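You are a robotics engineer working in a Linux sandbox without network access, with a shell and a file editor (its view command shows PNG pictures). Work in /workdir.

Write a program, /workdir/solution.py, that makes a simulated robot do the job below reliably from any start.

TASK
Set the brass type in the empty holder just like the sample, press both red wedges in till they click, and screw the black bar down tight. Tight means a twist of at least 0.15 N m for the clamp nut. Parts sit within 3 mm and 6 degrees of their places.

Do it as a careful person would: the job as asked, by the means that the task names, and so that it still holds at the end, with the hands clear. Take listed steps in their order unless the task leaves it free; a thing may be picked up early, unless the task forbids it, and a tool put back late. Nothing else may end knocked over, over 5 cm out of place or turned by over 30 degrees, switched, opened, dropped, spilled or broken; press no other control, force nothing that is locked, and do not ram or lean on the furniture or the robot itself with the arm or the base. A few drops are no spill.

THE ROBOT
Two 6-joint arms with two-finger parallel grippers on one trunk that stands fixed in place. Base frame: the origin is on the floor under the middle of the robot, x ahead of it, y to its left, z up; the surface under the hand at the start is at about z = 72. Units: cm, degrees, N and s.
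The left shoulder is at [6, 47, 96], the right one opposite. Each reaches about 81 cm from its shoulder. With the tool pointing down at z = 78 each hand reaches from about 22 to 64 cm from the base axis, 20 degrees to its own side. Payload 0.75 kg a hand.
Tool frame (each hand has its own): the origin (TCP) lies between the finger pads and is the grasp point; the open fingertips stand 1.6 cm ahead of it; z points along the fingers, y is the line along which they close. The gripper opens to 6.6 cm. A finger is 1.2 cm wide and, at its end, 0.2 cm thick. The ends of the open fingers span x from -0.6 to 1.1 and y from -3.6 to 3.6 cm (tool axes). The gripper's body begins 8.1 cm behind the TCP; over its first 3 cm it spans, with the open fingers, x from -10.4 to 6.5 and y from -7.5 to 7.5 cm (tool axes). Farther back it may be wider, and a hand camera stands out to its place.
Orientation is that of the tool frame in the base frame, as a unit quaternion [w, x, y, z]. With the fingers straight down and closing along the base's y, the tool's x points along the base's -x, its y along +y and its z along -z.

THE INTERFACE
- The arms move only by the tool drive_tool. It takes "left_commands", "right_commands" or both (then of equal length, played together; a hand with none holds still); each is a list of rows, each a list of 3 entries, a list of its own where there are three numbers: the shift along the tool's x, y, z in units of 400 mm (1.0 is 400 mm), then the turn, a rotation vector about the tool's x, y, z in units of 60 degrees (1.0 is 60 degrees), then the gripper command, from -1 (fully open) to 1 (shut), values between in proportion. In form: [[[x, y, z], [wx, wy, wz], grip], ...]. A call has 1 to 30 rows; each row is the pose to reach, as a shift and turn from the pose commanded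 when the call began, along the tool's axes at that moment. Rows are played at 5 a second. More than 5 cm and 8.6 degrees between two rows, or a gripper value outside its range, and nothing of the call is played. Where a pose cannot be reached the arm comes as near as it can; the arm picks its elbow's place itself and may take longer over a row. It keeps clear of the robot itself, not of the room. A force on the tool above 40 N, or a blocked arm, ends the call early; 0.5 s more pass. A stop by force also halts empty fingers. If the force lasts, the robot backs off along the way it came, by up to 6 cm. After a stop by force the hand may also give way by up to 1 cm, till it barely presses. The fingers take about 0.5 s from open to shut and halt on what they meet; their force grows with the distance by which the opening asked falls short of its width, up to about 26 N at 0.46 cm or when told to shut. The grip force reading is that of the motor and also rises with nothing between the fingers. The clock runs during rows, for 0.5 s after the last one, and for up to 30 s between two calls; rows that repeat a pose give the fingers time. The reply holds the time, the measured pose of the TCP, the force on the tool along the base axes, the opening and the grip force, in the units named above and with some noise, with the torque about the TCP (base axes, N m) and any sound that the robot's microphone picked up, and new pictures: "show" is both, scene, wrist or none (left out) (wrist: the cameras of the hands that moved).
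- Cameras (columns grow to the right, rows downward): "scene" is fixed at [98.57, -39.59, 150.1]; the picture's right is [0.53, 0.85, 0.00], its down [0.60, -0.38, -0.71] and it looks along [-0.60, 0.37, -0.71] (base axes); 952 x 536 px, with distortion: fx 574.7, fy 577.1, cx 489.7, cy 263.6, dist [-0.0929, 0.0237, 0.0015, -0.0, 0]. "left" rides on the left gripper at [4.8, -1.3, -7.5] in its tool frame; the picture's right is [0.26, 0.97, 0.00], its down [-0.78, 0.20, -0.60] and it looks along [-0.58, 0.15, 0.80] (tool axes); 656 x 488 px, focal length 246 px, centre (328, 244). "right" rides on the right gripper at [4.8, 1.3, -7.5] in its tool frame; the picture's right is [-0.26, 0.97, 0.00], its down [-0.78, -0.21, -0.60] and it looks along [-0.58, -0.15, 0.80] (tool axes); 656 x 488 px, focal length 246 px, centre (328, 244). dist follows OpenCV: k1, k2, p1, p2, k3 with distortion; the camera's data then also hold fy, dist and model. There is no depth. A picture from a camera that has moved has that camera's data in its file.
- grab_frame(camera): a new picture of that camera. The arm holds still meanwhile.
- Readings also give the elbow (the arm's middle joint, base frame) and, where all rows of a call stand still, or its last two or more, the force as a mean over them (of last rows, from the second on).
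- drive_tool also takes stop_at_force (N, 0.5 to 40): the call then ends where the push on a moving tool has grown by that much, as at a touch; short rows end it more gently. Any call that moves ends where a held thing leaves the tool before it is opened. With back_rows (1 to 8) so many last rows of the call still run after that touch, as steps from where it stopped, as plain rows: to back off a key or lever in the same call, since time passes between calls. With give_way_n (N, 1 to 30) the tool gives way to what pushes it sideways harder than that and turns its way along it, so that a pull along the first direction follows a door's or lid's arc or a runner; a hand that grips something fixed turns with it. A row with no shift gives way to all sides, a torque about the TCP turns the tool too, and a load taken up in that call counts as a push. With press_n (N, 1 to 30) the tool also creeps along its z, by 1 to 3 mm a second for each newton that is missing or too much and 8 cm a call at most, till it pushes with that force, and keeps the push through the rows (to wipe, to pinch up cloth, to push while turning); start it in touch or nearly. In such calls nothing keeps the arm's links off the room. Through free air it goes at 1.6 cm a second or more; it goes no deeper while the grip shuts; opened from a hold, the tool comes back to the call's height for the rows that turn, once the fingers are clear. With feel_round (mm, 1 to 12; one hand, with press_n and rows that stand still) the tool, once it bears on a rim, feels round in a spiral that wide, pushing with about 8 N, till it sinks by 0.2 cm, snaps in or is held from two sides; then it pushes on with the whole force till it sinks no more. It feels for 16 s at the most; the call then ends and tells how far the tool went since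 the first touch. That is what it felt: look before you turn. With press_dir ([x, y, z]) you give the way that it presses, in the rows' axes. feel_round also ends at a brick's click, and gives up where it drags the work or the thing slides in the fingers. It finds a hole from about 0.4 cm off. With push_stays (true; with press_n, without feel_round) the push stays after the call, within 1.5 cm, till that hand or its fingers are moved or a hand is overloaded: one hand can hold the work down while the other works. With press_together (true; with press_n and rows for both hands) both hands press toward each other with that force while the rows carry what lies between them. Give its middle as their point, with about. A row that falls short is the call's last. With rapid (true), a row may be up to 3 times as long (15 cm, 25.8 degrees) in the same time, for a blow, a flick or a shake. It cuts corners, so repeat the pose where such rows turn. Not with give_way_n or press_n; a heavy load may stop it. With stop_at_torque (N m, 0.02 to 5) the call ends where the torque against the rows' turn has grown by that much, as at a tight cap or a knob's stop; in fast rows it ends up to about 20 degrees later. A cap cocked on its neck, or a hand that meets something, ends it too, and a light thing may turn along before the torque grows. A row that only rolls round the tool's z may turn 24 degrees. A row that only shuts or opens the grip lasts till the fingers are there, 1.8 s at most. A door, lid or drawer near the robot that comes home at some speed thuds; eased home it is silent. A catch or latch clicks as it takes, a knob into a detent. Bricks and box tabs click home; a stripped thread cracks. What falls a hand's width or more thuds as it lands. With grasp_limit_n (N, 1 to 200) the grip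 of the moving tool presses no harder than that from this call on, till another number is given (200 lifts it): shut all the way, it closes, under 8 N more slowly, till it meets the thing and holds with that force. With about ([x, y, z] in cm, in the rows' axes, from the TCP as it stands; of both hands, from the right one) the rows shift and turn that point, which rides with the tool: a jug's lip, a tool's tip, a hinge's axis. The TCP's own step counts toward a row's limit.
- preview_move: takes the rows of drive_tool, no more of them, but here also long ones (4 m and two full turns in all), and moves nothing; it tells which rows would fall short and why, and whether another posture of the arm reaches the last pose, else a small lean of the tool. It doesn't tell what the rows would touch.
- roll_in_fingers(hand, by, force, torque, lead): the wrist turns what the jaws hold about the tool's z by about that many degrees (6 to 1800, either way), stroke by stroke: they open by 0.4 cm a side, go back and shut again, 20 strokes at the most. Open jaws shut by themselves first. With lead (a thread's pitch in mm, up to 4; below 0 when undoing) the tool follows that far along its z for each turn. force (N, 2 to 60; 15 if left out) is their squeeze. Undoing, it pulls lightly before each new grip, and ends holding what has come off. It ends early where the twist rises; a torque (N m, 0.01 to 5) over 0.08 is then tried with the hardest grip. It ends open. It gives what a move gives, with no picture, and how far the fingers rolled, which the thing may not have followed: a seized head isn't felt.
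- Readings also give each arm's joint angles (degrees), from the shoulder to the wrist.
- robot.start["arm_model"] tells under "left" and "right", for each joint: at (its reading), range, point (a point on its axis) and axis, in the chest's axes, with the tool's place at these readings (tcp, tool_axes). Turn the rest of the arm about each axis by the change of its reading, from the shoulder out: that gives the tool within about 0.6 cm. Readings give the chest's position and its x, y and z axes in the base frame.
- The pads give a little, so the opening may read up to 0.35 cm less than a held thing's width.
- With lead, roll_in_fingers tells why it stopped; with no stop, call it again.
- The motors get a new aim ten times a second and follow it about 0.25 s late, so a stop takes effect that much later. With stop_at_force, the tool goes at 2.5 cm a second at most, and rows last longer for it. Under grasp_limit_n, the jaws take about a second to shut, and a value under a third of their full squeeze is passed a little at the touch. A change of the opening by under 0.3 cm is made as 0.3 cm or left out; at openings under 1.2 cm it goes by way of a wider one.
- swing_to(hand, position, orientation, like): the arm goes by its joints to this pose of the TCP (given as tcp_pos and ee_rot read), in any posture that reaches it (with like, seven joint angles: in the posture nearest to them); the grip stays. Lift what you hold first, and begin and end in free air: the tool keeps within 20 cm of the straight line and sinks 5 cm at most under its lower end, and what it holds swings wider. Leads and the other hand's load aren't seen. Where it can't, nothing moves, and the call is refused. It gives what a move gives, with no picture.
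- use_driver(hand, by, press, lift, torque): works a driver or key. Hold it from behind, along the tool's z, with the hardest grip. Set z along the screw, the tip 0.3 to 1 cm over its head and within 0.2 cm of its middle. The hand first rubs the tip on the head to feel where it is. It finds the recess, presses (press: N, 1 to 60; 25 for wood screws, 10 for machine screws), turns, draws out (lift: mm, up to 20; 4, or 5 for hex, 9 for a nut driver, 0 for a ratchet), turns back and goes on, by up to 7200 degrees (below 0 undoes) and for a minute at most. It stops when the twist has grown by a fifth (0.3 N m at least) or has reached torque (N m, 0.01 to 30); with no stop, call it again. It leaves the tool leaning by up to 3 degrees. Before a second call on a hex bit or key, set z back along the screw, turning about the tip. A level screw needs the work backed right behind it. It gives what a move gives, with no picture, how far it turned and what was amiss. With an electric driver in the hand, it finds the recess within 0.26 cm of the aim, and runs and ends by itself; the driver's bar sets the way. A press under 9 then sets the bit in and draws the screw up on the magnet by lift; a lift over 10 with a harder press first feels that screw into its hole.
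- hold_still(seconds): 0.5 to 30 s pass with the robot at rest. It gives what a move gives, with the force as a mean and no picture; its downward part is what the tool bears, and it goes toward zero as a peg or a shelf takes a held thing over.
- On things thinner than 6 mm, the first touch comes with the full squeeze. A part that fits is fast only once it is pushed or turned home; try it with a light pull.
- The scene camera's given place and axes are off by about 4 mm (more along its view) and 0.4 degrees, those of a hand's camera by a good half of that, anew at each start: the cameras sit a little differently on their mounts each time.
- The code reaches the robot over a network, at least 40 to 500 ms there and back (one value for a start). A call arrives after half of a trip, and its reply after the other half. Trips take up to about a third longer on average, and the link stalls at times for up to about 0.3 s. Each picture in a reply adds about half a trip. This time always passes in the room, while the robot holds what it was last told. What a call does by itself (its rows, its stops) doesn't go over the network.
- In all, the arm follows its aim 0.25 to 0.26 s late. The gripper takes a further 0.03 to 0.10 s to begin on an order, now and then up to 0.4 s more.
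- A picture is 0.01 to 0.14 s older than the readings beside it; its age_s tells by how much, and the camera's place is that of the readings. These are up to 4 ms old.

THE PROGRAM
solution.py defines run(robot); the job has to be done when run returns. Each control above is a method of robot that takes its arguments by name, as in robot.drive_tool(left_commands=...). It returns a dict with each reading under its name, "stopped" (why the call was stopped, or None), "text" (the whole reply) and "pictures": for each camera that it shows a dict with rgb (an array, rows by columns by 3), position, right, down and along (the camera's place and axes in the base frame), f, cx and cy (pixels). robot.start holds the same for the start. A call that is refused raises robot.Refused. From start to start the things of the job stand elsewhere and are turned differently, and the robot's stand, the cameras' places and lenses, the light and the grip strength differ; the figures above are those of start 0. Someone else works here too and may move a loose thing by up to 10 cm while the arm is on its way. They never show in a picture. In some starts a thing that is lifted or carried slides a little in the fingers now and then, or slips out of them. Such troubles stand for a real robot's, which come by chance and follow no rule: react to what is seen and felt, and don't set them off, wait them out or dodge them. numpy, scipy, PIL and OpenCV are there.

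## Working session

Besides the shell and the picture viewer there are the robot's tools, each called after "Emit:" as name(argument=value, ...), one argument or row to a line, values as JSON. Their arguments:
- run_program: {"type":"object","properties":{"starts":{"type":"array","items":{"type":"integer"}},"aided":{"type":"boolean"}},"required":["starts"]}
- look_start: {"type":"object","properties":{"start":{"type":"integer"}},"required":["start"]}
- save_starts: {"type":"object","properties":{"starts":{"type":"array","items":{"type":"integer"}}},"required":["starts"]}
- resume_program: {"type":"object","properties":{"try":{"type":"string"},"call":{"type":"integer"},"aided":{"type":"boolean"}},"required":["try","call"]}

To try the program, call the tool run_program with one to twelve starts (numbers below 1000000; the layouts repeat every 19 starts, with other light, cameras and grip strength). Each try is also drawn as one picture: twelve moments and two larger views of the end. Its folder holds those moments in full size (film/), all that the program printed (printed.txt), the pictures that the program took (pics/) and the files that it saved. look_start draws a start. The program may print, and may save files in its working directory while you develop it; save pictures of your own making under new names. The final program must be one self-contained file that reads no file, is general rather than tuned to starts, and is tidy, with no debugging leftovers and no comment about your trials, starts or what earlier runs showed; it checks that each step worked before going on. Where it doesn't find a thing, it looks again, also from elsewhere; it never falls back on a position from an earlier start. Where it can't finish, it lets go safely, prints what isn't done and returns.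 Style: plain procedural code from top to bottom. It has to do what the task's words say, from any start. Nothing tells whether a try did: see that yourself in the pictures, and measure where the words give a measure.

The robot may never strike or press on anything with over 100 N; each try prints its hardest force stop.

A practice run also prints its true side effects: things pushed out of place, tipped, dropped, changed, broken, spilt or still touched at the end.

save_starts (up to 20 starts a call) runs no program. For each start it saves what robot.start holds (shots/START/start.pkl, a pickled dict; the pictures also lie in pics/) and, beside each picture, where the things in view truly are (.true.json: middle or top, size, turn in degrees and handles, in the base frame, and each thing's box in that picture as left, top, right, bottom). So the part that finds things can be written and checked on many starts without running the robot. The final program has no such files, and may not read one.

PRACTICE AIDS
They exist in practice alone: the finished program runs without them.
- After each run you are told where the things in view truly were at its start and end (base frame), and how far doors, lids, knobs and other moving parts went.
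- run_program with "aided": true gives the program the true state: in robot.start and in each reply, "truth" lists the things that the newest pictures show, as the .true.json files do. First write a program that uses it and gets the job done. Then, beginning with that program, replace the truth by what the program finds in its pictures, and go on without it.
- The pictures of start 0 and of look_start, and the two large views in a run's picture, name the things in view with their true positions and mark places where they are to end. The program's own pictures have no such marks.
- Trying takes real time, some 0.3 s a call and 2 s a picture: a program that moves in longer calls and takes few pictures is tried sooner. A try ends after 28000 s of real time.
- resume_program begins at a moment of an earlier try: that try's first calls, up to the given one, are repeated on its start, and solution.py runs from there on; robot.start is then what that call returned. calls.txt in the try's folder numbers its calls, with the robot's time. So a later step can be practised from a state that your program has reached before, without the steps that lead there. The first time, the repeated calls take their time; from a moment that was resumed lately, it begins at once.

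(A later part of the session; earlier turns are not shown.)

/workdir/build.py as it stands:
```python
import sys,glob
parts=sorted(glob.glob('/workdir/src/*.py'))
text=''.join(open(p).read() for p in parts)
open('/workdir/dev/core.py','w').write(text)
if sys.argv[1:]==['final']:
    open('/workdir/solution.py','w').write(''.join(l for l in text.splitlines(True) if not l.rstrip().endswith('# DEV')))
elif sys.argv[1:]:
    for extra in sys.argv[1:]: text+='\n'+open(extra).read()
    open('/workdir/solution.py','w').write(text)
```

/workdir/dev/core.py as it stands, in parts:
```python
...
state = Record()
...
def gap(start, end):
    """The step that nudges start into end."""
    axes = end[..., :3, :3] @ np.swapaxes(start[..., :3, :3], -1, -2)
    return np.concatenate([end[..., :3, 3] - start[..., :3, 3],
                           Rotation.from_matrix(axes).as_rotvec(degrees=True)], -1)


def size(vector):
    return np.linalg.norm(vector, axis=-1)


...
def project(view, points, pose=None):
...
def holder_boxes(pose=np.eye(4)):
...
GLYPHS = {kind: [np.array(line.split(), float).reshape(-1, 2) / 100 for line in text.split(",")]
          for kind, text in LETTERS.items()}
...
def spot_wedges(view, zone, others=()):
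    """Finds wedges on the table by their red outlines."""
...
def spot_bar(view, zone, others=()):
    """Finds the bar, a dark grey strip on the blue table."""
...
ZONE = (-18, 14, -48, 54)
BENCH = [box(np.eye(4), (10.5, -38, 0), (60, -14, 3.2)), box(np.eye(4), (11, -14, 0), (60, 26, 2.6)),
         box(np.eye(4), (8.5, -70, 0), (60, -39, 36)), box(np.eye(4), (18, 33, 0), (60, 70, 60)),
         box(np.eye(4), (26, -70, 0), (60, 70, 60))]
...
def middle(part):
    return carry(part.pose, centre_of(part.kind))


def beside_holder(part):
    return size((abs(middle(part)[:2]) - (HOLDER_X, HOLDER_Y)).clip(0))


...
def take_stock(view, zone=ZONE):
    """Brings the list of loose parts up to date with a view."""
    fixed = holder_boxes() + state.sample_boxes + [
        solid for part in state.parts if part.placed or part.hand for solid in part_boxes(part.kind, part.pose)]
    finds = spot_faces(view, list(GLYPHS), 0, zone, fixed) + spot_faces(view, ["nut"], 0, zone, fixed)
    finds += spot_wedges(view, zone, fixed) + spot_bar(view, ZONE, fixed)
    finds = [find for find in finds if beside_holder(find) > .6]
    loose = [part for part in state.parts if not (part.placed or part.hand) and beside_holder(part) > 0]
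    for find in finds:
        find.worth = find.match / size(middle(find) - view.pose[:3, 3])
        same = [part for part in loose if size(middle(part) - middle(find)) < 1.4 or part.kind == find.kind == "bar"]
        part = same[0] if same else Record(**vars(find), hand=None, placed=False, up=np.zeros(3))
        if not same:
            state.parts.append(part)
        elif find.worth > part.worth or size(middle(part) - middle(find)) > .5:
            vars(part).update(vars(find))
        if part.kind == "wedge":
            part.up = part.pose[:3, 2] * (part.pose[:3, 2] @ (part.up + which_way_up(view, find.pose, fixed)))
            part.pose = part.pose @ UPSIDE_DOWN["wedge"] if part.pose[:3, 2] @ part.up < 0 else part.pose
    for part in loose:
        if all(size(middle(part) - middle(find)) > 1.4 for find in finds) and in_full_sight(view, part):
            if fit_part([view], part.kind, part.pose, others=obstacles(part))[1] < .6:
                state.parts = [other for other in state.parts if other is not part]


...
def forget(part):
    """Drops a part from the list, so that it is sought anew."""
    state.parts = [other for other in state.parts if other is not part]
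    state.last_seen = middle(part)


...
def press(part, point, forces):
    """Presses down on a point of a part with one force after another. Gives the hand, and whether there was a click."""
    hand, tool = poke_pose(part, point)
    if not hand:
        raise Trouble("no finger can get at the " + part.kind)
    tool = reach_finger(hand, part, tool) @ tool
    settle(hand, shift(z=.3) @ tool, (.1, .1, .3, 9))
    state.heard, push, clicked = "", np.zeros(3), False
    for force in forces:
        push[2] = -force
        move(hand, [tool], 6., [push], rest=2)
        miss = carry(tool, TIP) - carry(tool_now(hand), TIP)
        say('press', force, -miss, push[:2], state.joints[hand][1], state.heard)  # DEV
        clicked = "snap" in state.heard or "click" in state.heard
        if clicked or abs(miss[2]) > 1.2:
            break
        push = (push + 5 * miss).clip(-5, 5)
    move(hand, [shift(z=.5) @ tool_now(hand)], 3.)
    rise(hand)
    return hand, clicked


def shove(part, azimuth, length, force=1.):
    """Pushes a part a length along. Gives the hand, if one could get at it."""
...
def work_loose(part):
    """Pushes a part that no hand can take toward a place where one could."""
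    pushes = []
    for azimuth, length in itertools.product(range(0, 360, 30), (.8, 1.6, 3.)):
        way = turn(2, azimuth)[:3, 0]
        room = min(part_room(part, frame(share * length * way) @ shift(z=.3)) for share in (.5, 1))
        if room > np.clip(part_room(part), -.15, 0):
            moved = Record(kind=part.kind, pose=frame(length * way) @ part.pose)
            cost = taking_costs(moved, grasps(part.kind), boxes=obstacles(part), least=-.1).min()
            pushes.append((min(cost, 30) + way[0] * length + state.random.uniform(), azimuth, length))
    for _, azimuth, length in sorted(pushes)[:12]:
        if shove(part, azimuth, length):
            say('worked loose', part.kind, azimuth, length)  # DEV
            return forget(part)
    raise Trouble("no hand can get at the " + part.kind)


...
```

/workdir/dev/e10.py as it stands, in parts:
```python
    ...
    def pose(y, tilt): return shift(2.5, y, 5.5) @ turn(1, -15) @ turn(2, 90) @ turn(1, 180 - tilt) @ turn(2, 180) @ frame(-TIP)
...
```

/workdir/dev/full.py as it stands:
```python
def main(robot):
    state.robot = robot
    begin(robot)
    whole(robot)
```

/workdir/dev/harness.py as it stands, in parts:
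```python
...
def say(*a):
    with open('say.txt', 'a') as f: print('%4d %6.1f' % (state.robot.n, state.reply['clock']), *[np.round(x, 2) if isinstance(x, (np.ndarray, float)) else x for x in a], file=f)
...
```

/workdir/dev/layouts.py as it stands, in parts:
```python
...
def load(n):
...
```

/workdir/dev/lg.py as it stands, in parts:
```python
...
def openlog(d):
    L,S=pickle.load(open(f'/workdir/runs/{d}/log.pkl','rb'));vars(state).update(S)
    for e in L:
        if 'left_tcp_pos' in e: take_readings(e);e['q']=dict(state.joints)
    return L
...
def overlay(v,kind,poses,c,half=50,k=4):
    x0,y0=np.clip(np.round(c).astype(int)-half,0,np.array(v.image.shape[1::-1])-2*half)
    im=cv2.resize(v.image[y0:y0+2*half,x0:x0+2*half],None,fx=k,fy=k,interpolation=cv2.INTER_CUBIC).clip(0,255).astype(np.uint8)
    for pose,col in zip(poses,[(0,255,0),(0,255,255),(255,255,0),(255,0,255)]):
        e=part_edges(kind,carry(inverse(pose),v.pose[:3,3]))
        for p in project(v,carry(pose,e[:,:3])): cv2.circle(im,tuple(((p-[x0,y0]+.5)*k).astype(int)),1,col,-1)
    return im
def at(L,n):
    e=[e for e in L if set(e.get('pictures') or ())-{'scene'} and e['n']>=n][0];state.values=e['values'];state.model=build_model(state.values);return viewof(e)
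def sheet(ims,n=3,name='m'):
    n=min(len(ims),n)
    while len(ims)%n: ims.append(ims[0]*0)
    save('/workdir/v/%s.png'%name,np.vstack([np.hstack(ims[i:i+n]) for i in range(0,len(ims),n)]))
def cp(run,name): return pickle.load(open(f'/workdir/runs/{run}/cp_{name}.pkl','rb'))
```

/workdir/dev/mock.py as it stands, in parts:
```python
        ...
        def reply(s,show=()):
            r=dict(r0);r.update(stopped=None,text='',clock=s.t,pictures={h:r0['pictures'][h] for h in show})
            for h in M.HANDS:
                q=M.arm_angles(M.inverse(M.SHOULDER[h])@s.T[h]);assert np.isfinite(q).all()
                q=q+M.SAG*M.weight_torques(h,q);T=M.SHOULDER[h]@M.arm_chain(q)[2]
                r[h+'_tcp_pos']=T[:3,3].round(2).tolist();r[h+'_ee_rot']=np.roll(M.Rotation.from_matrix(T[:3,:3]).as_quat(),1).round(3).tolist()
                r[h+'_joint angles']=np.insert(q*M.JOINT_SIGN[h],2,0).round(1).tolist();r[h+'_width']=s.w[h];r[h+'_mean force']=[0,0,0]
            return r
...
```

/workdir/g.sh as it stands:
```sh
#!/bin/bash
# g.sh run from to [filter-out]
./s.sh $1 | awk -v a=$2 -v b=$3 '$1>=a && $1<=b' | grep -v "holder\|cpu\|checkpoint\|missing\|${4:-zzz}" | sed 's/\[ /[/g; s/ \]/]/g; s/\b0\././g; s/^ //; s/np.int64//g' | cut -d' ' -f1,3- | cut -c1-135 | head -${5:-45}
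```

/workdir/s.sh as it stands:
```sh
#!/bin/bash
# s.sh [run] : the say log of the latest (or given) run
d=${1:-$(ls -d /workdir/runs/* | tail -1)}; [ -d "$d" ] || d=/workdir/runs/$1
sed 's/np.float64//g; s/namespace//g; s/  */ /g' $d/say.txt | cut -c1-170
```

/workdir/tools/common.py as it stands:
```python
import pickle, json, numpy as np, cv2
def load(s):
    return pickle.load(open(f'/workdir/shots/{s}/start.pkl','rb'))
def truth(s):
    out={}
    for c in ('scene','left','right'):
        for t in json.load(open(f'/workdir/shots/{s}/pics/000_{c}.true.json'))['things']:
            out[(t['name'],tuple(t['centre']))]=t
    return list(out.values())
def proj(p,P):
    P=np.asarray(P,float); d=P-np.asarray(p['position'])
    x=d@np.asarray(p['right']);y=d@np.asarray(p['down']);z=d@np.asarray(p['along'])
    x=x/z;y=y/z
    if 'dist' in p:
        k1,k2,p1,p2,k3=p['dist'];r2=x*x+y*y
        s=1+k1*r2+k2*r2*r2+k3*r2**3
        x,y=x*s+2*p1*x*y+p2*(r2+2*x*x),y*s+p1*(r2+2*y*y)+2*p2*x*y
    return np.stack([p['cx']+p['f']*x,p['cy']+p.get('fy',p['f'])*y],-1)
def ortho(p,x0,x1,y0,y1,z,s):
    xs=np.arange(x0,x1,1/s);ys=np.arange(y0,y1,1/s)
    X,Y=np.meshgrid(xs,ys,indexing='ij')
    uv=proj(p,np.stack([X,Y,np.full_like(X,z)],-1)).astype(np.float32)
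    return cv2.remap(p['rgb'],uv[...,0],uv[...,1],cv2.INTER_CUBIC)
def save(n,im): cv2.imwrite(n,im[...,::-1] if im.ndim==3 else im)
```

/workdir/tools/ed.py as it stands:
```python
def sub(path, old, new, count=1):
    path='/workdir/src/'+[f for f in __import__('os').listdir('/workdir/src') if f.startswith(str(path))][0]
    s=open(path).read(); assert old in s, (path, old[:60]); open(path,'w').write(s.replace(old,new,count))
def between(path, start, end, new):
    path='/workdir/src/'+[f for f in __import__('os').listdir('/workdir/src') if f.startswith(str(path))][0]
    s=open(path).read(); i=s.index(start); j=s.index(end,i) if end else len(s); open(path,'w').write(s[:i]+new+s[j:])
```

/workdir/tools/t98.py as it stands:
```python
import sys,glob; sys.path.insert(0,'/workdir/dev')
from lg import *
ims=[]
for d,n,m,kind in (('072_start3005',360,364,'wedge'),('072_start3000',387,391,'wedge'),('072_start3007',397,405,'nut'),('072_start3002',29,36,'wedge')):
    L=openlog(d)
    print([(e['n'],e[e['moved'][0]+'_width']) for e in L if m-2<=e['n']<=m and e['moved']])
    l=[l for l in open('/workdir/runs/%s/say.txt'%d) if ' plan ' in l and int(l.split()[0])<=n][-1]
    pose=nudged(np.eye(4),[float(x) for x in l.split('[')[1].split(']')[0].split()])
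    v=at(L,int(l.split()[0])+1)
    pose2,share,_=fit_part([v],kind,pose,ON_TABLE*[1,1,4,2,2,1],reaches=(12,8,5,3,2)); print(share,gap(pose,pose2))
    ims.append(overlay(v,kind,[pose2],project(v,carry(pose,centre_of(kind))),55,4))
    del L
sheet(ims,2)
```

```bash
cd /workdir && awk '$1>=324 && $1<=343' runs/073_start3014/say.txt | grep -v "cpu\|checkpoint" | cut -c1-200 | head -30; echo; awk '$1>=394 && $1<=431' runs/073_start3014/say.txt | grep -v "cpu\|checkpoint" | cut -c1-160 | uniq -f2 | head -40; ls runs/073_start3014 | head -40; cat src/95*
```

```text
 324  726.2 TROUBLE stopped in row 5 (left hand): the held thing left the tool; the commanded pose is now the measured one 
 343  783.6 plan wedge left 6.21 [ -8.46   1.55   0.8   25.48 -87.31  25.52] tilt 7.51 w 2.4 [ -5.15  18.85   0.8   35.18 -84.92  35.18]

 394  882.6 STEP 14 pressing a wedge in
 411  933.7 TROUBLE no hand can get at the wedge 
calls.txt
cp_end.pkl
cp_s-1.pkl
cp_s0.pkl
cp_s1.pkl
cp_s10.pkl
cp_s11.pkl
cp_s12.pkl
cp_s13.pkl
cp_s14.pkl
cp_s2.pkl
cp_s3.pkl
cp_s4.pkl
cp_s5.pkl
cp_s6.pkl
cp_s7.pkl
cp_s8.pkl
cp_s9.pkl
film
film.png
log.pkl
pics
printed.txt
say.txt
solution.py


# ---------------------------------------------------------------- the job

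MOST_TRIES = 10


def begin(robot):
    vars(state).clear()
    state.robot, state.heard, state.random = robot, "", np.random.default_rng(0)
    state.faults = (Trouble, robot.Refused, ValueError, IndexError, cv2.error)
    state.joints, state.opening, state.aim = {}, {}, {}
    state.load, state.asked = dict.fromkeys(HANDS, 0.), dict.fromkeys(HANDS, FULL_OPENING)
    state.parts, state.slots, state.wanted, state.missed = [], [], Counter(), []
    state.rows_in_doubt, state.last_seen = False, None
    take_readings(robot.start)
    set_site(robot.start["pictures"]["scene"], WORK_MIDDLE)
    reset_aims()


def get_bearings():
    """Finds the holders, with the arms out of the way if need be, and takes the first measure of the arms' errors."""
    try:
        find_holders(state.robot.start["pictures"]["scene"], .45)
    except Trouble:
        joints = dict(state.joints)
        for hand in HANDS:
            follow(hand, [PARKED])
        picture = state.robot.grab_frame(camera="scene")["pictures"]["scene"]
        for hand in HANDS:
            follow(hand, [joints[hand]])
        find_holders(picture, .3)
    for hand in HANDS:
        sight_camera(snap(hand), ((22, 0), (5, 0), (3, 3)))
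    calibrate()


def find_everything():
    state.slots = state.slots or read_sample()
    state.wanted = Counter([slot.kind for slot in state.slots] + ["wedge", "wedge", "bar", "nut", "nut"])
    survey()


def make_room():
    """Moves parts away from the holder that the fingers could not get at once the rows are filled."""
    rows = [solid for slot in state.slots for solid in part_boxes(slot.kind, leaning(slot, 0, slot.y))]

    def hemmed_in(part):
        if part.kind == "bar" or beside_holder(part) > 8:
            return False
        return taking_costs(part, grasps(part.kind), boxes=obstacles(part) + rows).min() > max(
            3, taking_costs(part, grasps(part.kind)).min().clip(None, 9) + .5)

    for _ in range(10):
        plans = [(plan_grasp(part, lambda hand, tools, widths, boxes: np.zeros(len(tools)), direct=False), part)
                 for part in state.parts if hemmed_in(part)]
        plan, part = min(plans, key=lambda pair: pair[0].cost, default=(None, None))
        if not plan or not np.isfinite(plan.cost):
            return
        if take(part, plan):
            put_down(part, plan.stop)


def attempt(step, *arguments):
    """Does a step; where it goes wrong, frees the hands, finds what was lost and tries again."""
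    for tries in range(1, MOST_TRIES + 1):
        try:
            if tries > 1:
                free_hands()
                survey(state.last_seen)
            return step(*arguments)
        except state.faults as trouble:
            say('TROUBLE', str(trouble)[:150], '' if isinstance(trouble, Trouble) else 'FAULT ' + traceback.format_exc()[-700:])  # DEV
            if tries == MOST_TRIES or isinstance(trouble, Lost):
                raise


def job_steps():
    yield "finding the holder and the sample", get_bearings
    yield "finding the parts", find_everything
    yield "making room", make_room
    for count, slot in enumerate(state.slots, 1):
        yield "setting the " + slot.kind, functools.partial(fill_rows, count)
    for x in (ROW_X, -ROW_X):
        yield "pressing a wedge in", functools.partial(set_wedge, x)
    yield "laying the bar on", set_bar
    for y in (-STUD_Y, STUD_Y):
        yield "screwing a nut down", functools.partial(screw_nut, y)


def clear_hands():
    free_hands()
    for hand in HANDS:
        travel(hand, PARKED)


def run(robot):
    begin(robot)
    steps = job_steps()
    for name, step in steps:
        try:
            attempt(step)
        except state.faults as trouble:
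            print(f"Not done: {name} ({trouble}), and what follows it:", ", ".join(name for name, _ in steps))
    try:
        attempt(clear_hands)
    except state.faults as trouble:
        print(f"Not done: taking the hands clear ({trouble})")
```

```bash
cd /workdir && python build.py >/dev/null; python build.py dev/harness.py dev/full.py; cat > tools/t99.py <<'E'
import sys; sys.path[:0]=['/workdir/dev']
from lg import *
for name in ('s13','s14','end'):
    S=cp('073_start3014',name)
    print(name,type(S), list(S)[:3] if isinstance(S,dict) else len(S))
    S=S if isinstance(S,dict) else S[-1]
    for p in S['parts']:
        if p.kind=='wedge': print(p.kind,p.placed,gap(np.eye(4),p.pose),getattr(p,'match',None),p.worth,p.up)
    if name=='end':
        for b in S['sample_boxes']: print(b[0][:3,3],b[1])
E
python tools/t99.py; grep -n "def spot_wedges" -A48 src/50*; grep -n "def blots" -A16 src/50*; grep -n "sample_boxes" src/* | cut -c1-170
```

```text
s13 <class 'dict'> ['heard', 'random', 'joints']
wedge False [ -8.46   1.55   0.8   25.48 -87.31  25.52] 0.9437218663889334 0.035787461614509054 [-0.48 -0.3   0.  ]
wedge False [-11.53  35.33   0.8   90.8  -52.31  90.79] 0.929598459618629 0.03757373263331006 [ 0.22 -0.38  0.  ]
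wedge False [11.38 -5.25  1.05 64.85 75.81 75.85] 0.5254662769181387 0.015219895853535573 [ 0.  0. -0.]
wedge False [11.75 -9.24  1.05 67.63 71.8  71.8 ] 0.5210136242581708 0.015114102046488848 [ 0.  0. -0.]
wedge False [11.38 -5.25  1.05 64.87 75.78 75.82] 0.5118476935795375 0.014825660559303873 [ 0.  0. -0.]
s14 <class 'dict'> ['heard', 'random', 'joints']
wedge True [ 2.54  6.12  1.2   0.    0.   90.  ] 0.9437218663889334 0.035787461614509054 [-0.54 -0.54  0.  ]
wedge False [11.38 -5.25  1.05 64.85 75.81 75.85] 0.5254662769181387 0.015219895853535573 [ 0.  0. -0.]
wedge False [11.38 -5.25  1.05 64.87 75.78 75.82] 0.5118476935795375 0.014825660559303873 [ 0.  0. -0.]
end <class 'dict'> ['heard', 'random', 'joints']
wedge True [ 2.54  6.12  1.2   0.    0.   90.  ] 0.9437218663889334 0.035787461614509054 [-0.54 -0.54  0.  ]
wedge False [11.38 -5.25  1.05 64.85 75.81 75.85] 0.5254662769181387 0.015219895853535573 [ 0.  0. -0.]
wedge False [11.38 -5.25  1.05 64.87 75.78 75.82] 0.5118476935795375 0.014825660559303873 [ 0.  0. -0.]
[  2.77 -28.89   0.95] [ 5.3  12.6   0.95]
[  2.77 -28.89   2.3 ] [ 4.1 11.8  2.3]
253:def spot_wedges(view, zone, others=()):
254-    """Finds wedges on the table by their red outlines."""
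255-    colour, finds = tint(view, "wedge") * (1 - covered(view, others)), []
256-    for place in blots(view, colour, zone, .62):
257-        centre = project(view, place)
258-        half = int(2.8 * view.focal[0] / carry(inverse(view.pose), place)[2])
259-        slack, corner = half // 3, centre.round() - half
260-        window = cv2.getRectSubPix(colour, (2 * (half + slack) + 1,) * 2, tuple(corner + half))
261-        trials = []
262-        for rest in resting_poses("wedge")[:3]:
263-            best = (0, None)
264-            for yaw in range(0, 180, 10):
265-                pose = shift(*place[:2]) @ turn(2, yaw) @ rest
266-                outline = draw_boxes(np.zeros((2 * half + 1,) * 2, np.uint8), view, part_boxes("wedge", pose), corner)
267-                score = likeness(window, outline)
268-                if score.max() > best[0]:
269-                    offset = np.array(np.unravel_index(score.argmax(), score.shape))[::-1] - slack
270-                    rays = np.c_[([centre, centre + offset] - view.centre) / view.focal, [1, 1]]
271-                    best = (score.max(), frame(np.diff(on_plane(view.pose, rays, 1.), axis=0)[0]) @ pose)
272-            if best[0] > .6:
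273-                pose, share, _ = fit_part([view], "wedge", best[1], others=others, reaches=(3, 2, 2))
274-                trials.append(Record(kind="wedge", pose=pose, share=share, match=share * best[0]))
275-        find = max(trials, key=lambda trial: trial.match, default=None)
276-        if find and find.share > .65:
277-            finds.append(find)
278-    return finds
279-
280-
281-def straight_edges(view, count=12):
282-    """For each of some directions, how many pixels away the nearest straight edge of that direction lies."""
283-    image, (y, x) = np.log(view.image + 30), np.mgrid[-9:10, -9:10]
284-    rows, columns = np.indices(image.shape[:2])
285-    strengths, crests = [], []
286-    for angle in np.arange(count) * np.pi / count:
287-        across, along = y * np.cos(angle) - x * np.sin(angle), x * np.cos(angle) + y * np.sin(angle)
288-        kernel = across * np.exp(-across**2 / 2 - along**2 / 32)
289-        strength = np.sqrt((cv2.filter2D(image, -1, np.float32(kernel / kernel.clip(0).sum()))**2).sum(-1))
290-        beside = [sample(strength, np.dstack([columns - side * np.sin(angle), rows + side * np.cos(angle)]))
291-                  for side in (-1, 1)]
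292-        strengths.append(strength)
293-        crests.append(strength >= np.maximum(*beside))
294-    edges = np.array(crests) & (strengths > np.maximum(.25, .85 * np.max(strengths, 0)))
295-    return np.array([cv2.distanceTransform(np.uint8(~found), cv2.DIST_L2, 3) for found in edges])
296-
297-
298-@functools.cache
299-def outlines(kind, count=36):
300-    """Directions all round a part's middle; for each, some points of the edges that show from there, and their length."""
301-    ways = unit(np.random.default_rng(0).normal(size=(400, 3)))
243:def blots(view, colour, zone, least):
244-    """The places where a patch of a colour, about as large as a part, shows over the table."""
245-    places, eye = grid(*zone, 1., .25), view.pose[:3, 3]
246-    cover = cv2.GaussianBlur(sample(colour, project(view, places)) * (size(places - eye) < min(36, 2 * eye[2])), (0, 0), 3)
247-    while cover.max() > least:
248-        place = places[np.unravel_index(cover.argmax(), cover.shape)]
249-        cover[size(places - place) < 2.2] = 0
250-        yield place
251-
252-
253-def spot_wedges(view, zone, others=()):
254-    """Finds wedges on the table by their red outlines."""
255-    colour, finds = tint(view, "wedge") * (1 - covered(view, others)), []
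256-    for place in blots(view, colour, zone, .62):
257-        centre = project(view, place)
258-        half = int(2.8 * view.focal[0] / carry(inverse(view.pose), place)[2])
259-        slack, corner = half // 3, centre.round() - half
src/40_calibrate.py:193:    state.sample_boxes = [box(state.sample, (-5.3, -12.6, 0), (5.3, 12.6, 1.9)),
src/60_moves.py:34:    return all_boxes(lying) + holder_boxes() + state.sample_boxes
src/60_moves.py:190:    if sight_camera(view, wide + [(8, 0), (3, 3), (3, 2)], all_boxes(state.parts) + state.sample_boxes):
src/60_moves.py:235:    fixed = holder_boxes() + state.sample_boxes + [
src/60_moves.py:264:    known = all_boxes(state.parts) + state.sample_boxes + BENCH[:2]
src/60_moves.py:286:            score, part.pose = locate_stray(views, kind, start, all_boxes(state.parts) + state.sample_boxes, holder_boxes())
```

```bash
cd /workdir && cat > tools/t100.py <<'E'
import sys,glob,os; sys.path[:0]=['/workdir/dev']
from lg import *
real={}; 
for d in sorted(glob.glob('runs/06[59]_*')+glob.glob('runs/07[23]_*')):
    seen=set(); out=[]
    for f in glob.glob(d+'/cp_s*.pkl'):
        try: S=pickle.load(open(f,'rb'))
        except Exception as e: continue
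        if not S.get('wanted'): continue
        for kind,n in S['wanted'].items():
            ps=[p for p in S['parts'] if p.kind==kind]
            ps.sort(key=lambda p:-(9 if p.placed else getattr(p,'match',.99)))
            for i,p in enumerate(ps):
                key=(kind,round(float(getattr(p,'match',-1)),3))
                if key in seen: continue
                seen.add(key)
                if i>=n: out.append((kind,key[1],p.pose[:2,3].round(0).tolist()))
                elif key[1]>0: real.setdefault(kind if kind not in GLYPHS else 'type',[]).append((key[1],os.path.basename(d)[:3]+d[-4:],p.pose[:2,3].round(0).tolist()))
    if out: print(os.path.basename(d),out[:6])
for k,v in real.items():
    v.sort(); print(k,len(v),v[:7], np.percentile([a[0] for a in v],[5,25,50]))
    print('  xmax',sorted([a[2] for a in v])[-4:])
E
python tools/t100.py; cat > tools/t101.py <<'E'
import sys; sys.path[:0]=['/workdir/dev']
from lg import *
L=openlog('073_start3014')
v=at(L,397)
S=cp('073_start3014','s14'); ps=[p.pose for p in S['parts'] if p.kind=='wedge' and not p.placed]
sheet([overlay(v,'wedge',ps,project(v,ps[0][:3,3]),100,3)])
E
python tools/t101.py
```

```text
065_start1026 [('nut', 0.964, [-4.0, -14.0])]
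065_start1031 [('wedge', 0.531, [12.0, -9.0]), ('wedge', 0.517, [11.0, -5.0]), ('wedge', 0.508, [11.0, -5.0])]
072_start3007 [('wedge', 0.498, [11.0, -5.0])]
073_start3009 [('wedge', 0.563, [11.0, -5.0])]
073_start3014 [('wedge', 0.525, [11.0, -5.0]), ('wedge', 0.521, [12.0, -9.0]), ('wedge', 0.512, [11.0, -5.0])]
type 584 [(0.778, '0723003', [-3.0, 37.0]), (0.784, '0691033', [-6.0, -3.0]), (0.83, '0651026', [-13.0, -3.0]), (0.863, '0651032', [3.0, -6.0]), (0.863, '0691048', [3.0, -0.0]), (0.868, '0691044', [-13.0, 12.0]), (0.881, '0733020', [-13.0, 12.0])] [0.91 0.94 0.96]
  xmax [[8.0, 35.0], [8.0, 39.0], [8.0, 40.0], [8.0, 40.0]]
wedge 175 [(0.593, '0691044', [-14.0, -3.0]), (0.611, '0691039', [-13.0, 5.0]), (0.64, '0651030', [-14.0, -18.0]), (0.672, '0733015', [3.0, 6.0]), (0.689, '0691052', [6.0, -11.0]), (0.69, '0691040', [-9.0, 10.0]), (0.718, '0733030', [3.0, 6.0])] [0.73 0.83 0.91]
  xmax [[6.0, 20.0], [6.0, 20.0], [7.0, 20.0], [7.0, 20.0]]
bar 50 [(0.323, '0691038', [-9.0, -14.0]), (0.382, '0733012', [-9.0, -26.0]), (0.433, '0723008', [-13.0, -6.0]), (0.549, '0651031', [-10.0, -27.0]), (0.648, '0733016', [-12.0, -26.0]), (0.649, '0723006', [-4.0, -35.0]), (0.652, '0651026', [-9.0, -33.0])] [0.49 0.71 0.78]
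  xmax [[0.0, 0.0], [0.0, 0.0], [0.0, 0.0], [0.0, 0.0]]
nut 116 [(0.836, '0691043', [-13.0, 6.0]), (0.864, '0691041', [-7.0, 1.0]), (0.872, '0723000', [-13.0, 6.0]), (0.886, '0691038', [-9.0, 6.0]), (0.908, '0733013', [-6.0, -12.0]), (0.921, '0691041', [-12.0, -19.0]), (0.925, '0651032', [6.0, -10.0])] [0.92 0.95 0.96]
  xmax [[0.0, -10.0], [0.0, -10.0], [6.0, -10.0], [6.0, -10.0]]
```

View /workdir/v/m.png

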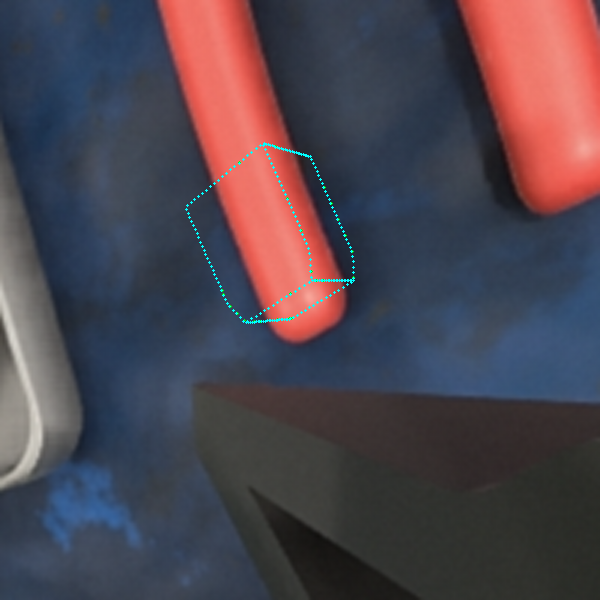

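```bash
cd /workdir/tools && python - <<'E'
from ed import *
sub(60,"finds += spot_wedges(view, zone, fixed) + spot_bar(view, ZONE, fixed)","finds += spot_wedges(view, zone, fixed + BENCH[:2]) + spot_bar(view, ZONE, fixed)")
sub(70,"""        if shove(part, azimuth, length):
            say('worked loose', part.kind, azimuth, length)  # DEV
            return forget(part)
    raise Trouble""","""        if shove(part, azimuth, length):
            say('worked loose', part.kind, azimuth, length)  # DEV
            return forget(part)
    forget(part)
    raise Trouble""")
E
cd /workdir; python build.py >/dev/null; python build.py dev/harness.py dev/full.py; cat > tools/t102.py <<'E'
import sys; sys.path[:0]=['/workdir/dev']
from lg import *
for run,last in (('073_start3014',470),('073_start3009',110)):
    L=openlog(run)
    for e in L:
        if set(e.get('pictures') or ())-{'scene'} and e['n']>3 and (e['n']<45 or 324<e['n']<last and e['n']%3==0):
            v=at(L,e['n']); fixed=holder_boxes()+state.sample_boxes
            a,b=([(middle(f)[:2].round(0).tolist(),round(float(f.match),2)) for f in spot_wedges(v,ZONE,o) if beside_holder(f)>.6] for o in (fixed,fixed+BENCH[:2]))
            if a!=b: print(run,e['n'],a,'->',b)
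    del L
E
timeout 550 python tools/t102.py | cut -c1-220 | head -30; ./g.sh 073_start3024 440 900 "settled\|in hand\|lowered\|pushed\|finger\|shove opt" 70
```

```text
073_start3014 23 [([-9.0, 1.0], 0.89), ([13.0, -9.0], 0.53), ([13.0, -5.0], 0.52)] -> [([-9.0, 1.0], 0.89)]
073_start3009 22 [([6.0, -11.0], 0.63), ([13.0, -9.0], 0.53), ([12.0, -5.0], 0.55)] -> [([6.0, -11.0], 0.63)]
440 rows in doubt
447 press 3 [-.11 -.05 -.14] [. .] 61.72 
448 press 7 [-.23 -.01 -.22] [.54 .24] 61.74 
449 press 11 [-.22 . -.27] [1.66 .3] 61.79 
450 press 15 [-.19 . -.29] [2.78 .29] 61.84 
451 press 18 [-.24 . -.32] [3.74 .29] 61.82 
452 press 21 [-.28 .01 -.35] [4.94 .27] 61.74 
453 press 24 [-.3 .01 -.39] [5. .23] 61.82 
454 press 26 [-.33 . -.4] [5. .19] 61.73 
455 press 28 [-.38 .01 -.4] [5. .17] 61.67 
459 inspected wedge .79 [.08 .03 -.01] .81 [-. .1 .1 .6 .3 -.7]
460 centred .76 [.08 .03 -.02 .21 -.67 -1.87]
463 rows in doubt
469 press 3 [.01 -.05 -.05] [. .] 62.19 
470 press 7 [-.18 .06 -.22] [-.05 .23] 62.25 
471 press 11 [-.12 -.02 -.22] [.86 -.04] 62.2 
472 press 15 [-.18 -.02 -.25] [1.45 .03] 62.15 
473 press 18 [-.14 -.03 -.25] [2.35 .15] 62.18 
474 press 21 [-.17 -.02 -.28] [3.06 .29] 62.19 
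475 press 24 [-.16 -.03 -.28] [3.9 .37] 62.15 
476 press 26 [-.18 -.04 -.28] [4.7 .51] 62.11 
477 press 28 [-.21 -.04 -.3] [5. .72] 62.11 
481 inspected wedge .8 [.08 .04 -.01] .85 [.1 . -. -1.4 -.7 -.6]
481 TROUBLE the wedge did not click 
484 plan wedge left 22.89 [2.62 6.16 1.19 .03 -.93 -90.8] tilt 49.73 w 2.1 [-13. 21. . -. -. -120.]
504 plan wedge left 7.92 [-13.01 21.24 . -.03 .05 57.94] tilt 30.06 w 2.1 False
511 way 11 [2.25 6.12 1.92 -23.51 -23.51 87.75] 6.51
513 packed [-.25 -.39 1.15 -.06 -.01 -.03]
527 let go [.08 -.01 -.]
530 centred .45 [.21 -.05 -.02 -.36 .3 -.66]
535 rows in doubt
542 press 3 [-.18 .1 -.21] [. .] 62.98 
543 press 7 [-.16 .14 -.24] [.91 -.51] 63.0 
544 press 11 [-.15 .15 -.24] [1.69 -1.19] 62.99 
545 press 15 [-.18 .16 -.25] [2.43 -1.94] 62.96 
546 press 18 [-.18 .19 -.25] [3.31 -2.73] 62.93 
547 press 21 [-.17 .17 -.27] [4.22 -3.66] 62.97 
548 press 24 [-.18 .19 -.27] [5. -4.49] 62.9 
549 press 26 [-.19 .19 -.26] [5. -5.] 62.89 
550 press 28 [-.19 .17 -.27] [5. -5.] 62.94 
554 inspected wedge .4 [.25 .05 -.12] .4 [-.2 .8 1.3 23.2 -2.2 3.1]
557 inspected wedge .37 [.17 -.02 -.07] .4 [.2 .2 2.4 170.3 -5.1 -5.8]
560 inspected wedge .46 [.28 -.06 -.08] .47 [.3 -.1 -.1 -1.6 -1.3 -1.1]
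562 inspected wedge .0 [. . .] .0 [. . . . . .]
564 inspected wedge .59 [.27 -.05 -.04] .43 [.1 -.3 3. -168.1 5.3 -9.7]
564 centred .0 [.27 -.05 -.04 .18 -.41 -.14]
566 rows in doubt
573 press 3 [-.1 .04 -.02] [. .] 62.35 
574 press 7 [-.23 .07 -.13] [.5 -.2] 62.36 
575 press 11 [-.3 .07 -.22] [1.64 -.57] 62.39 
576 press 15 [-.31 .07 -.25] [3.14 -.9] 62.4 
577 press 18 [-.3 .06 -.27] [4.69 -1.23] 62.41 
578 press 21 [-.33 .08 -.3] [5. -1.56] 62.41 
579 press 24 [-.34 .09 -.32] [5. -1.96] 62.44 
580 press 26 [-.37 .09 -.34] [5. -2.39] 62.37 
581 press 28 [-.34 .09 -.35] [5. -2.83] 62.46 
585 inspected wedge .73 [.3 .03 .] .58 [-.1 . .4 -.8 4.5 -.7]
585 TROUBLE the wedge did not click 
588 plan wedge left 22.4 [2.84 6.15 1.2 -.59 -.47 90.63] tilt 48.87 w 2.1 [-13. 21. . . . 60.]
597 TROUBLE stopped in row 5 (left hand): the held thing left the tool; the commanded pose is now the measured one 
613 stray wedge [2.98 6.22 3.] .43 [2.57 6.07 1.27 -.76 11.55 -91.28] -.17
613 TROUBLE no hand can get at the wedge 
615 TROUBLE no hand can get at the wedge 
617 plan wedge left 42.81 [2.57 6.07 1.27 -.76 11.55 -91.28] tilt 47.25 w 2.1 [-8. 17. . -. -. -90.]
637 stray wedge [4.25 6.5 2.] .46 [2.58 6.17 1.19 2.23 .4 -86.65] -.07
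637 plan wedge left 21.96 [2.58 6.17 1.19 2.23 .4 -86.65] tilt 47.24 w 2.1 [-13. 21. . -. -. -120.]
665 plan wedge left 7.95 [-12.94 20.94 . -. -. -120.] tilt 30.0 w 2.1 False
672 way 5 [2.25 6.12 1.92 23.51 -23.51 -87.75] 6.44
674 packed [-.16 -.41 1.11 -.15 .29 -.05]
685 let go [.17 -.01 .17]
```

```bash
cd /workdir/tools && python - <<'E'
from ed import *
sub(70,"""            return forget(part)
    forget(part)
    raise Trouble""","""            return forget(part)
    if beside_holder(part):
        forget(part)
    raise Trouble""")
E
cd /workdir; ./g.sh 073_start3024 400 441 "settled\|shove opt" 30; ./g.sh 073_start3024 685 1300 "settled\|in hand\|lowered\|pushed\|finger\|shove opt\|press [0-9] \|press 1[158]\|press 2[146]" 50; grep -n "^def wedge_\|^def set_wedge" src/80*; sed -n '/^# -* the wedges/,$p' src/80*
```

```text
406 in hand wedge .56 2.02 [-.08 .06 .32 .02 .01 -.06]
409 plan wedge left 9.29 [-13.41 19.86 .8 -58.11 75.73 58.11] tilt 45.0 w 2.1 False
416 in hand wedge .54 2.02 [-.12 .05 .31 -.01 -.14 -.17]
416 way 5 [2.25 6.12 1.92 23.51 -23.51 -87.75] 7.0
418 packed [-.24 -.48 1.27 -.19 .03 -.22]
420 in hand wedge .49 2.02 [.02 .06 -.03 .06 -.12 -.11]
426 pushed [-.08 -.2 .27]
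427 lowered [-.07 -.21 .24] [-.5 . .87]
433 let go [-.12 -.06 .16]
436 centred .63 [-.01 -.09 .02 .13 -.31 .77]
440 rows in doubt
440 finger right 4.02 tilt 45.0 [45.7 61.95 54.84 -31.63 18.34 158.22]
685 let go [.17 -.01 .17]
688 centred .66 [.03 -.09 . .15 -.24 1.8]
691 rows in doubt
709 STEP 14 pressing a wedge in
709 plan wedge left 9.37 [1.31 17.49 .8 32.27 -85.74 32.35] tilt 22.56 w 2.4 [-6.84 17.31 .8 11.77 -89.44 11.77]
721 plan wedge left 5.11 [-6.79 17.33 .8 11.77 -89.44 11.77] tilt 45.0 w 2.1 False
728 way 7 [-2.58 6.12 1.51 -4.71 -4.71 89.91] 3.28
730 packed [-.01 -.09 1.06 .09 .12 -.27]
751 let go [.06 -.09 -.05]
754 centred .41 [-.04 . -.03 -.42 1.89 -.99]
757 rows in doubt
769 STEP 15 laying the bar on
769 plan bar right 2.19 [-7.89 -27.42 -.01 -. . 93.12] tilt 22.5 w 1.6 False
779 way 0 [. . 4.5 . . 90.] 1.29
779 first [. 10.2 4.5] askew 56.42 [38.28 56.82 49.3 4.13 49.99 157.5]
791 holes [.01 .03 -.49] [-.01 .03 -.39]
798 inspected bar .83 [.02 -.03 -.01] .53 [-.1 -.1 .2 -.6 1.2 -.1]
798 STEP 16 screwing a nut down
798 plan nut right 1.33 [-12.7 -24.79 . . .01 -.] tilt 15.01 w 2.16 False
805 way 9 [. -10.2 4.5 -. -. -135.] .88
805 first [. -10.2 4.5] askew 60.03 [27.96 51.81 61.63 11.47 53.29 125.41]
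816 holes [.05 -.11 -.6]
820 stroke right 22 7.5
823 Y0 
823 nut height .67 3.45
828 turned 21 2002.5 2.11 [-. -10.24 3.97]
832 turned 21 1845.0 2.09 [.05 -10.26 4.]
836 turned 21 1687.5 2.06 [.06 -10.23 4.05]
840 turned 21 1530.0 2.06 [.04 -10.25 3.96]
844 turned 21 1372.5 2.06 [.04 -10.25 3.92]
848 turned 21 1215.0 2.09 [.02 -10.22 3.84]
852 turned 21 1057.5 2.06 [.03 -10.24 3.8]
856 turned 21 900.0 2.04 [.01 -10.24 3.81]
860 turned 21 742.5 2.06 [-. -10.22 3.79]
864 turned 21 585.0 2.09 [.03 -10.25 3.73]
868 turned 21 427.5 2.09 [.02 -10.24 3.67]
872 turned 21 270.0 2.06 [.04 -10.24 3.57]
876 turned 21 112.5 2.06 [.02 -10.25 3.57]
880 turned 7 60.0 2.09 [.05 -10.16 3.6]
886 twist .07 .02 .05 
887 twist .03 -.02 .03 
888 twist .05 .0 .03 
889 twist .08 .03 .03 
890 twist .1 .05 .03 
891 twist .07 .02 .04 
891 turned 6 15.0 2.06 [.01 -10.23 3.48]
895 twist .0 -.05 .05 
896 twist .04 -.01 .03 
897 twist .09 .04 .04 
898 twist .16 .11 .03 
241:def set_wedge(x):
# ---------------------------------------------------------------- the wedges

WEDGE_Y, WEDGE_PLAY = CHANNEL_END - .84, (.2, .1, .08, 2, 2, 4)


def ways_for_wedge(x, hand, tools, widths, boxes):
    """Poses in which a wedge, held across the row, is let go in its gap, and what each costs with each grasp."""
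    boxes = boxes + [box(shift(x, WEDGE_Y - 1, FLOOR), (-1.5, -2, 1), (1.5, .15, BODY_TOP))]
    ways, costs, across = [], [], np.flatnonzero(abs(tools[:, 1, 1]) > .95)
    for yaw, lean in itertools.product((-90, 90), range(0, -31, -6)):
        ways.append(shift(x - WEDGE_HALF + lean / 200, WEDGE_Y, FLOOR + .2) @ turn(1, lean) @ shift(WEDGE_HALF) @ turn(2, yaw))
        costs.append(np.full(len(tools), np.inf))
        costs[-1][across] = abs(lean) / 6 + pose_costs(hand, ways[-1] @ tools[across], widths[across] + .4, boxes, 0)
    return ways, np.array(costs)


def stand_wedge(part, seat):
    """Sets the near edge of a held wedge's foot on the floor of its gap, and lets it go little by little."""
    see_in_hand(part, over_holder=True)
    hand, axis = part.hand, part.pose[:3, 2]
    edge = np.array([0, -WEDGE_HALF * np.sign(part.pose[0, 1]), 0])
    goal = seat[:3, 3] + (max(-WEDGE_HALF - .03, .02 - CHANNEL_HALF - (RIM - FLOOR) * axis[0] / axis[2]), 0, 0)
    tool, edge = frame(goal - carry(part.pose, edge)) @ tool_now(hand), carry(inverse(part.grasp), edge)
    for _ in range(5):
        move(hand, [frame(.25 * axis) @ tool], 3.)
        settle(hand, frame(.15 * axis) @ tool, (.07, .15, .15, 9), edge)
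        move(hand, [frame(-.1 * axis) @ tool] * 2, 3., [(0, 0, 0), (0, 0, -4)], rest=2)
        say('pushed', carry(tool_now(hand), edge) - goal)  # DEV
        ease(hand)
        miss = carry(tool_now(hand), edge) - goal
        say('lowered', miss, axis)  # DEV
        if abs(miss[0]) < .11 and miss[2] < .25:
            break
    for opening in np.arange(0, PLAY, .3):
        set_jaws(hand, part.width + opening, 2)
    let_go(part)
    say('let go', carry(tool_now(hand), edge) - goal)  # DEV
    part.pose = seat
    rise(hand)


def inspect_wedge(part, hand, seat):
    """Makes sure that a wedge stands in its gap, the right way up."""
    mishaps = [nudged(seat, (0, y, z, lean, 0, 0)) @ flip for flip in (np.eye(4), UPSIDE_DOWN["wedge"])
               for y, z, lean in ((0, 0, 0), (.5, .6, 18), (.4, .6, 0), (-.2, .3, -18))]
    if not inspect(part, hand, [shift(x) @ seat for x in (0, -.3, .3)], WEDGE_PLAY, mishaps):
        part.up = np.zeros(3)
        raise Trouble("the wedge does not stand in its gap")


def centre_wedge(part, hand, seat):
    """Pushes a wedge across its gap till it stands upright in the middle."""
    guesses = [nudged(seat, (x, 0, -lean / 55, 0, lean, 0)) for x, lean in ((0, 0), (-.3, 0), (.3, 0), (.3, -10), (.3, -20))]
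    for force in (0, 0, .4, .8, None):
        score, pose = ranked_fits([look_down(hand, seat[:3, 3])], "wedge", guesses, WEDGE_PLAY, obstacles(part))[0]
        if score > .3:
            part.pose = pose
        else:
            inspect_wedge(part, hand, seat)
        miss = part.pose[0, 3] - seat[0, 3]
        say('centred', score, gap(seat, part.pose))  # DEV
        hand = abs(miss) > .16 and force is not None and shove(part, 180 * (miss > 0), abs(miss), force)
        if not hand:
            return


def set_wedge(x):
    """Packs a row with a wedge, stands the wedge in the gap behind it and presses it home."""
    ways_for = functools.partial(ways_for_wedge, x)
    fetch_wedge = functools.partial(fetch, "wedge", lambda *grasp: ways_for(*grasp)[1].min(0))
    if not all(slot.part for slot in state.slots):
        if not all(map(beside_holder, loose_parts("wedge"))):
            fetch_wedge()
            free_hands()
        fill_rows(len(state.slots))
    part = fetch_wedge()
    hand, aside = part.hand, shift(y=.4 + row_slack(x), z=.8)
    way = choose_way(part, ways_for, lambda way: aside @ way)
    move(hand, [shift(z=2.) @ aside @ way @ part.grasp, aside @ way @ part.grasp])
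    move(hand, [shift(y=-.2, z=.8) @ way @ part.grasp] * 2, 3., [(0, 0, 0), (0, -3, 0)], rest=2)
    say('packed', gap(way, tool_now(hand) @ inverse(part.grasp)))  # DEV
    touch = np.clip(gap(way, tool_now(hand) @ inverse(part.grasp))[1], -.3, .1)
    for back in (.15, .35, -.05, .5):
        tool = shift(y=touch + back) @ way @ part.grasp
        move(hand, [shift(z=.8) @ tool, tool], 3.)
        if gap(tool, tool_now(hand))[2] < .35:
            break
    for slot in state.slots:
        if slot.x == x:
            slot.part.pose[1, 3] = slot.y
    seat = shift(x, WEDGE_Y, FLOOR) @ turn(2, 90 * np.sign(way[1, 0]))
    stand_wedge(part, seat)
    for _ in range(2):
        centre_wedge(part, hand, seat)
        check_rows()
        hand, part.placed = press(part, carry(part.pose, (0, 0, WEDGE_TOP)), (3, 7, 11, 15, 18, 21, 24, 26, 28))
        if part.placed:
            part.pose = seat
            return
        inspect_wedge(part, hand, seat)
    part.up = np.zeros(3)
    raise Trouble("the wedge did not click")
```

```bash
cd /workdir; python build.py >/dev/null; python build.py dev/harness.py dev/full.py; ./g.sh 073_start3024 440 709 "settled\|in hand\|lowered\|pushed\|shove\|press [0-9] \|press 1[158].* $\|press 2[146].* $\|inspected\|plan\|stray\|rows\|packed\|way" 50; grep -c "did not click" runs/06[59]_*/say.txt runs/07[23]_*/say.txt | grep -v ":0"; grep -h "snap" runs/06[59]_*/say.txt runs/07[23]_*/say.txt | awk '{print $4}' | sort -n | uniq -c
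```

```text
440 finger right 4.02 tilt 45.0 [45.7 61.95 54.84 -31.63 18.34 158.22]
455 press 28 [-.38 .01 -.4] [5. .17] 61.67 
460 centred .76 [.08 .03 -.02 .21 -.67 -1.87]
463 finger right 3.69 tilt 45.0 [45.73 62.34 54.11 -31.47 18.71 158.01]
477 press 28 [-.21 -.04 -.3] [5. .72] 62.11 
481 TROUBLE the wedge did not click 
527 let go [.08 -.01 -.]
530 centred .45 [.21 -.05 -.02 -.36 .3 -.66]
535 finger left 4.54 tilt 52.5 [-44.21 63.11 57.32 56.49 14.54 57.55]
550 press 28 [-.19 .17 -.27] [5. -5.] 62.94 
564 centred .0 [.27 -.05 -.04 .18 -.41 -.14]
566 finger right 4.46 tilt 45.0 [45.53 62.66 53.57 -31.03 18.83 157.39]
581 press 28 [-.34 .09 -.35] [5. -2.83] 62.46 
585 TROUBLE the wedge did not click 
597 TROUBLE stopped in row 5 (left hand): the held thing left the tool; the commanded pose is now the measured one 
613 TROUBLE no hand can get at the wedge 
615 TROUBLE no hand can get at the wedge 
623 TROUBLE the fingers missed the wedge 
685 let go [.17 -.01 .17]
688 centred .66 [.03 -.09 . .15 -.24 1.8]
691 finger right 4.38 tilt 45.0 [45.67 62.19 54.45 -31.83 18.55 158.29]
707 press 26 [-.26 .01 -.35] [5. -.2] 62.04 snap
709 STEP 14 pressing a wedge in
runs/073_start3024/say.txt:2
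      5 11
     38 15
     34 18
     12 21
      1 24
      1 26
```

```bash
cd /workdir; cat > tools/t103.py <<'E'
import sys; sys.path[:0]=['/workdir/dev']
from lg import *
L=openlog('073_start3024')
for e in L:
    if e['n'] in list(range(446,456))+list(range(547,551))+list(range(578,582))+list(range(703,709)):
        h='left' if 540<e['n']<560 else 'right'
        print(e['n'],e[h+'_ft_force'],round(float(np.linalg.norm(e[h+'_ft_force'])),1),e['q'][h].round(1),e.get('heard'))
E
python tools/t103.py
```

```text
446 [-2.4, -1.9, 0.6] 3.1 [ 45.7  61.4  55.2 -32.2  18.9 158.8] None
447 [0.6, 2.1, 3.0] 3.7 [ 45.7  61.7  55.5 -32.8  18.  159.4] None
448 [0.5, 2.2, 6.3] 6.7 [ 45.8  61.7  55.5 -32.1  18.2 158.6] None
449 [0.0, 1.1, 9.5] 9.6 [ 45.7  61.8  55.5 -31.9  18.  158.8] None
450 [1.0, 4.6, 12.2] 13.1 [ 45.8  61.8  55.6 -32.9  17.9 159.4] None
451 [-0.8, 4.0, 13.5] 14.1 [ 45.7  61.8  55.6 -32.   17.9 158.3] None
452 [-2.0, 4.0, 17.4] 18.0 [ 45.7  61.7  55.8 -31.9  17.6 158.7] None
453 [-1.4, 5.7, 17.4] 18.4 [ 45.8  61.8  55.7 -32.3  17.8 159.2] None
454 [-0.1, 6.4, 19.1] 20.1 [ 45.8  61.7  55.9 -32.3  17.7 158.7] None
455 [0.0, 5.2, 20.8] 21.4 [ 45.7  61.7  56.  -31.8  17.6 158.5] None
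547 [-1.8, 2.0, 17.7] 17.9 [-44.2  63.   57.9  56.   14.4  57.6] None
548 [0.9, 0.0, 18.2] 18.2 [-44.2  62.9  58.2  57.6  14.2  55.9] None
549 [1.0, 1.7, 19.4] 19.5 [-44.2  62.9  58.1  56.8  14.4  57.2] None
550 [-0.9, 1.8, 22.5] 22.6 [-44.3  62.9  58.1  57.7  14.4  56.3] None
578 [-0.9, 6.4, 16.5] 17.7 [ 45.6  62.4  54.6 -30.9  18.1 157.1] None
579 [0.0, 7.6, 20.0] 21.4 [ 45.7  62.4  54.6 -31.6  18.1 157.7] None
580 [1.2, 8.6, 17.8] 19.8 [ 45.6  62.4  54.7 -30.9  17.9 157.3] None
581 [2.6, 13.2, 21.1] 25.0 [ 45.6  62.5  54.6 -31.4  18.  158. ] None
703 [0.3, 2.5, 13.2] 13.4 [ 45.7  62.   55.1 -31.5  18.2 158.3] None
704 [1.0, 5.5, 14.0] 15.1 [ 45.7  62.   55.2 -32.2  18.  158.8] None
705 [0.4, 4.7, 16.3] 17.0 [ 45.7  62.   55.3 -31.9  17.9 158.5] None
706 [1.6, 7.7, 19.2] 20.7 [ 45.7  62.   55.4 -32.   17.9 159.1] None
707 [2.1, 7.9, 18.4] 20.1 [ 45.8  62.   55.5 -32.9  17.8 159.3] snap
708 [2.1, 3.7, -1.6] 4.5 [ 45.8  61.5  56.  -31.9  18.  158.1] None
```

```bash
cd /workdir; grep -n "press(" src/* | cut -c1-170; cd tools; python - <<'E'
from ed import *
sub(70,"if clicked or abs(miss[2]) > 1.2:","if clicked or abs(miss[2]) > 1.2 or size(state.reply[hand + \"_ft_force\"]) > 30:")
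sub(80,"(3, 7, 11, 15, 18, 21, 24, 26, 28))","(3, 7, 11, *range(15, 40, 3)))")
E
cd ..; grep -n "^def size" -A3 src/10*; python build.py dev/harness.py dev/full.py; python tools/t98.py | tail -12 | cut -c1-200
```

```text
src/70_grasp.py:419:def press(part, point, forces):
src/80_rows.py:270:        hand, part.placed = press(part, carry(part.pose, (0, 0, WEDGE_TOP)), (3, 7, 11, 15, 18, 21, 24, 26, 28))
src/90_clamp.py:67:            press(part, high_end * (1, .83, 1) + (0, 0, BAR_TOP), (4, 8))
78:def size(vector):
79-    return np.linalg.norm(vector, axis=-1)
80-
81-
[(362, 3.41), (363, 0.0), (364, 3.41)]
1.0 [-0.01 -0.03 -0.04 -0.05  0.04  0.58]
[(389, 3.39), (390, 0.0), (391, 3.39)]
0.9954128440366973 [ 0.01 -0.02 -0.08 -0.02 -0.03  0.98]
[(403, 3.4), (404, 0.0), (405, 3.3)]
1.0 [ 0.05 -0.05  0.03 -0.01 -0.    0.17]
[(34, 2.33), (35, 2.33), (36, 2.33)]
0.8670520231213873 [ 0.08  0.1  -0.04  0.14 -0.06  0.37]
```

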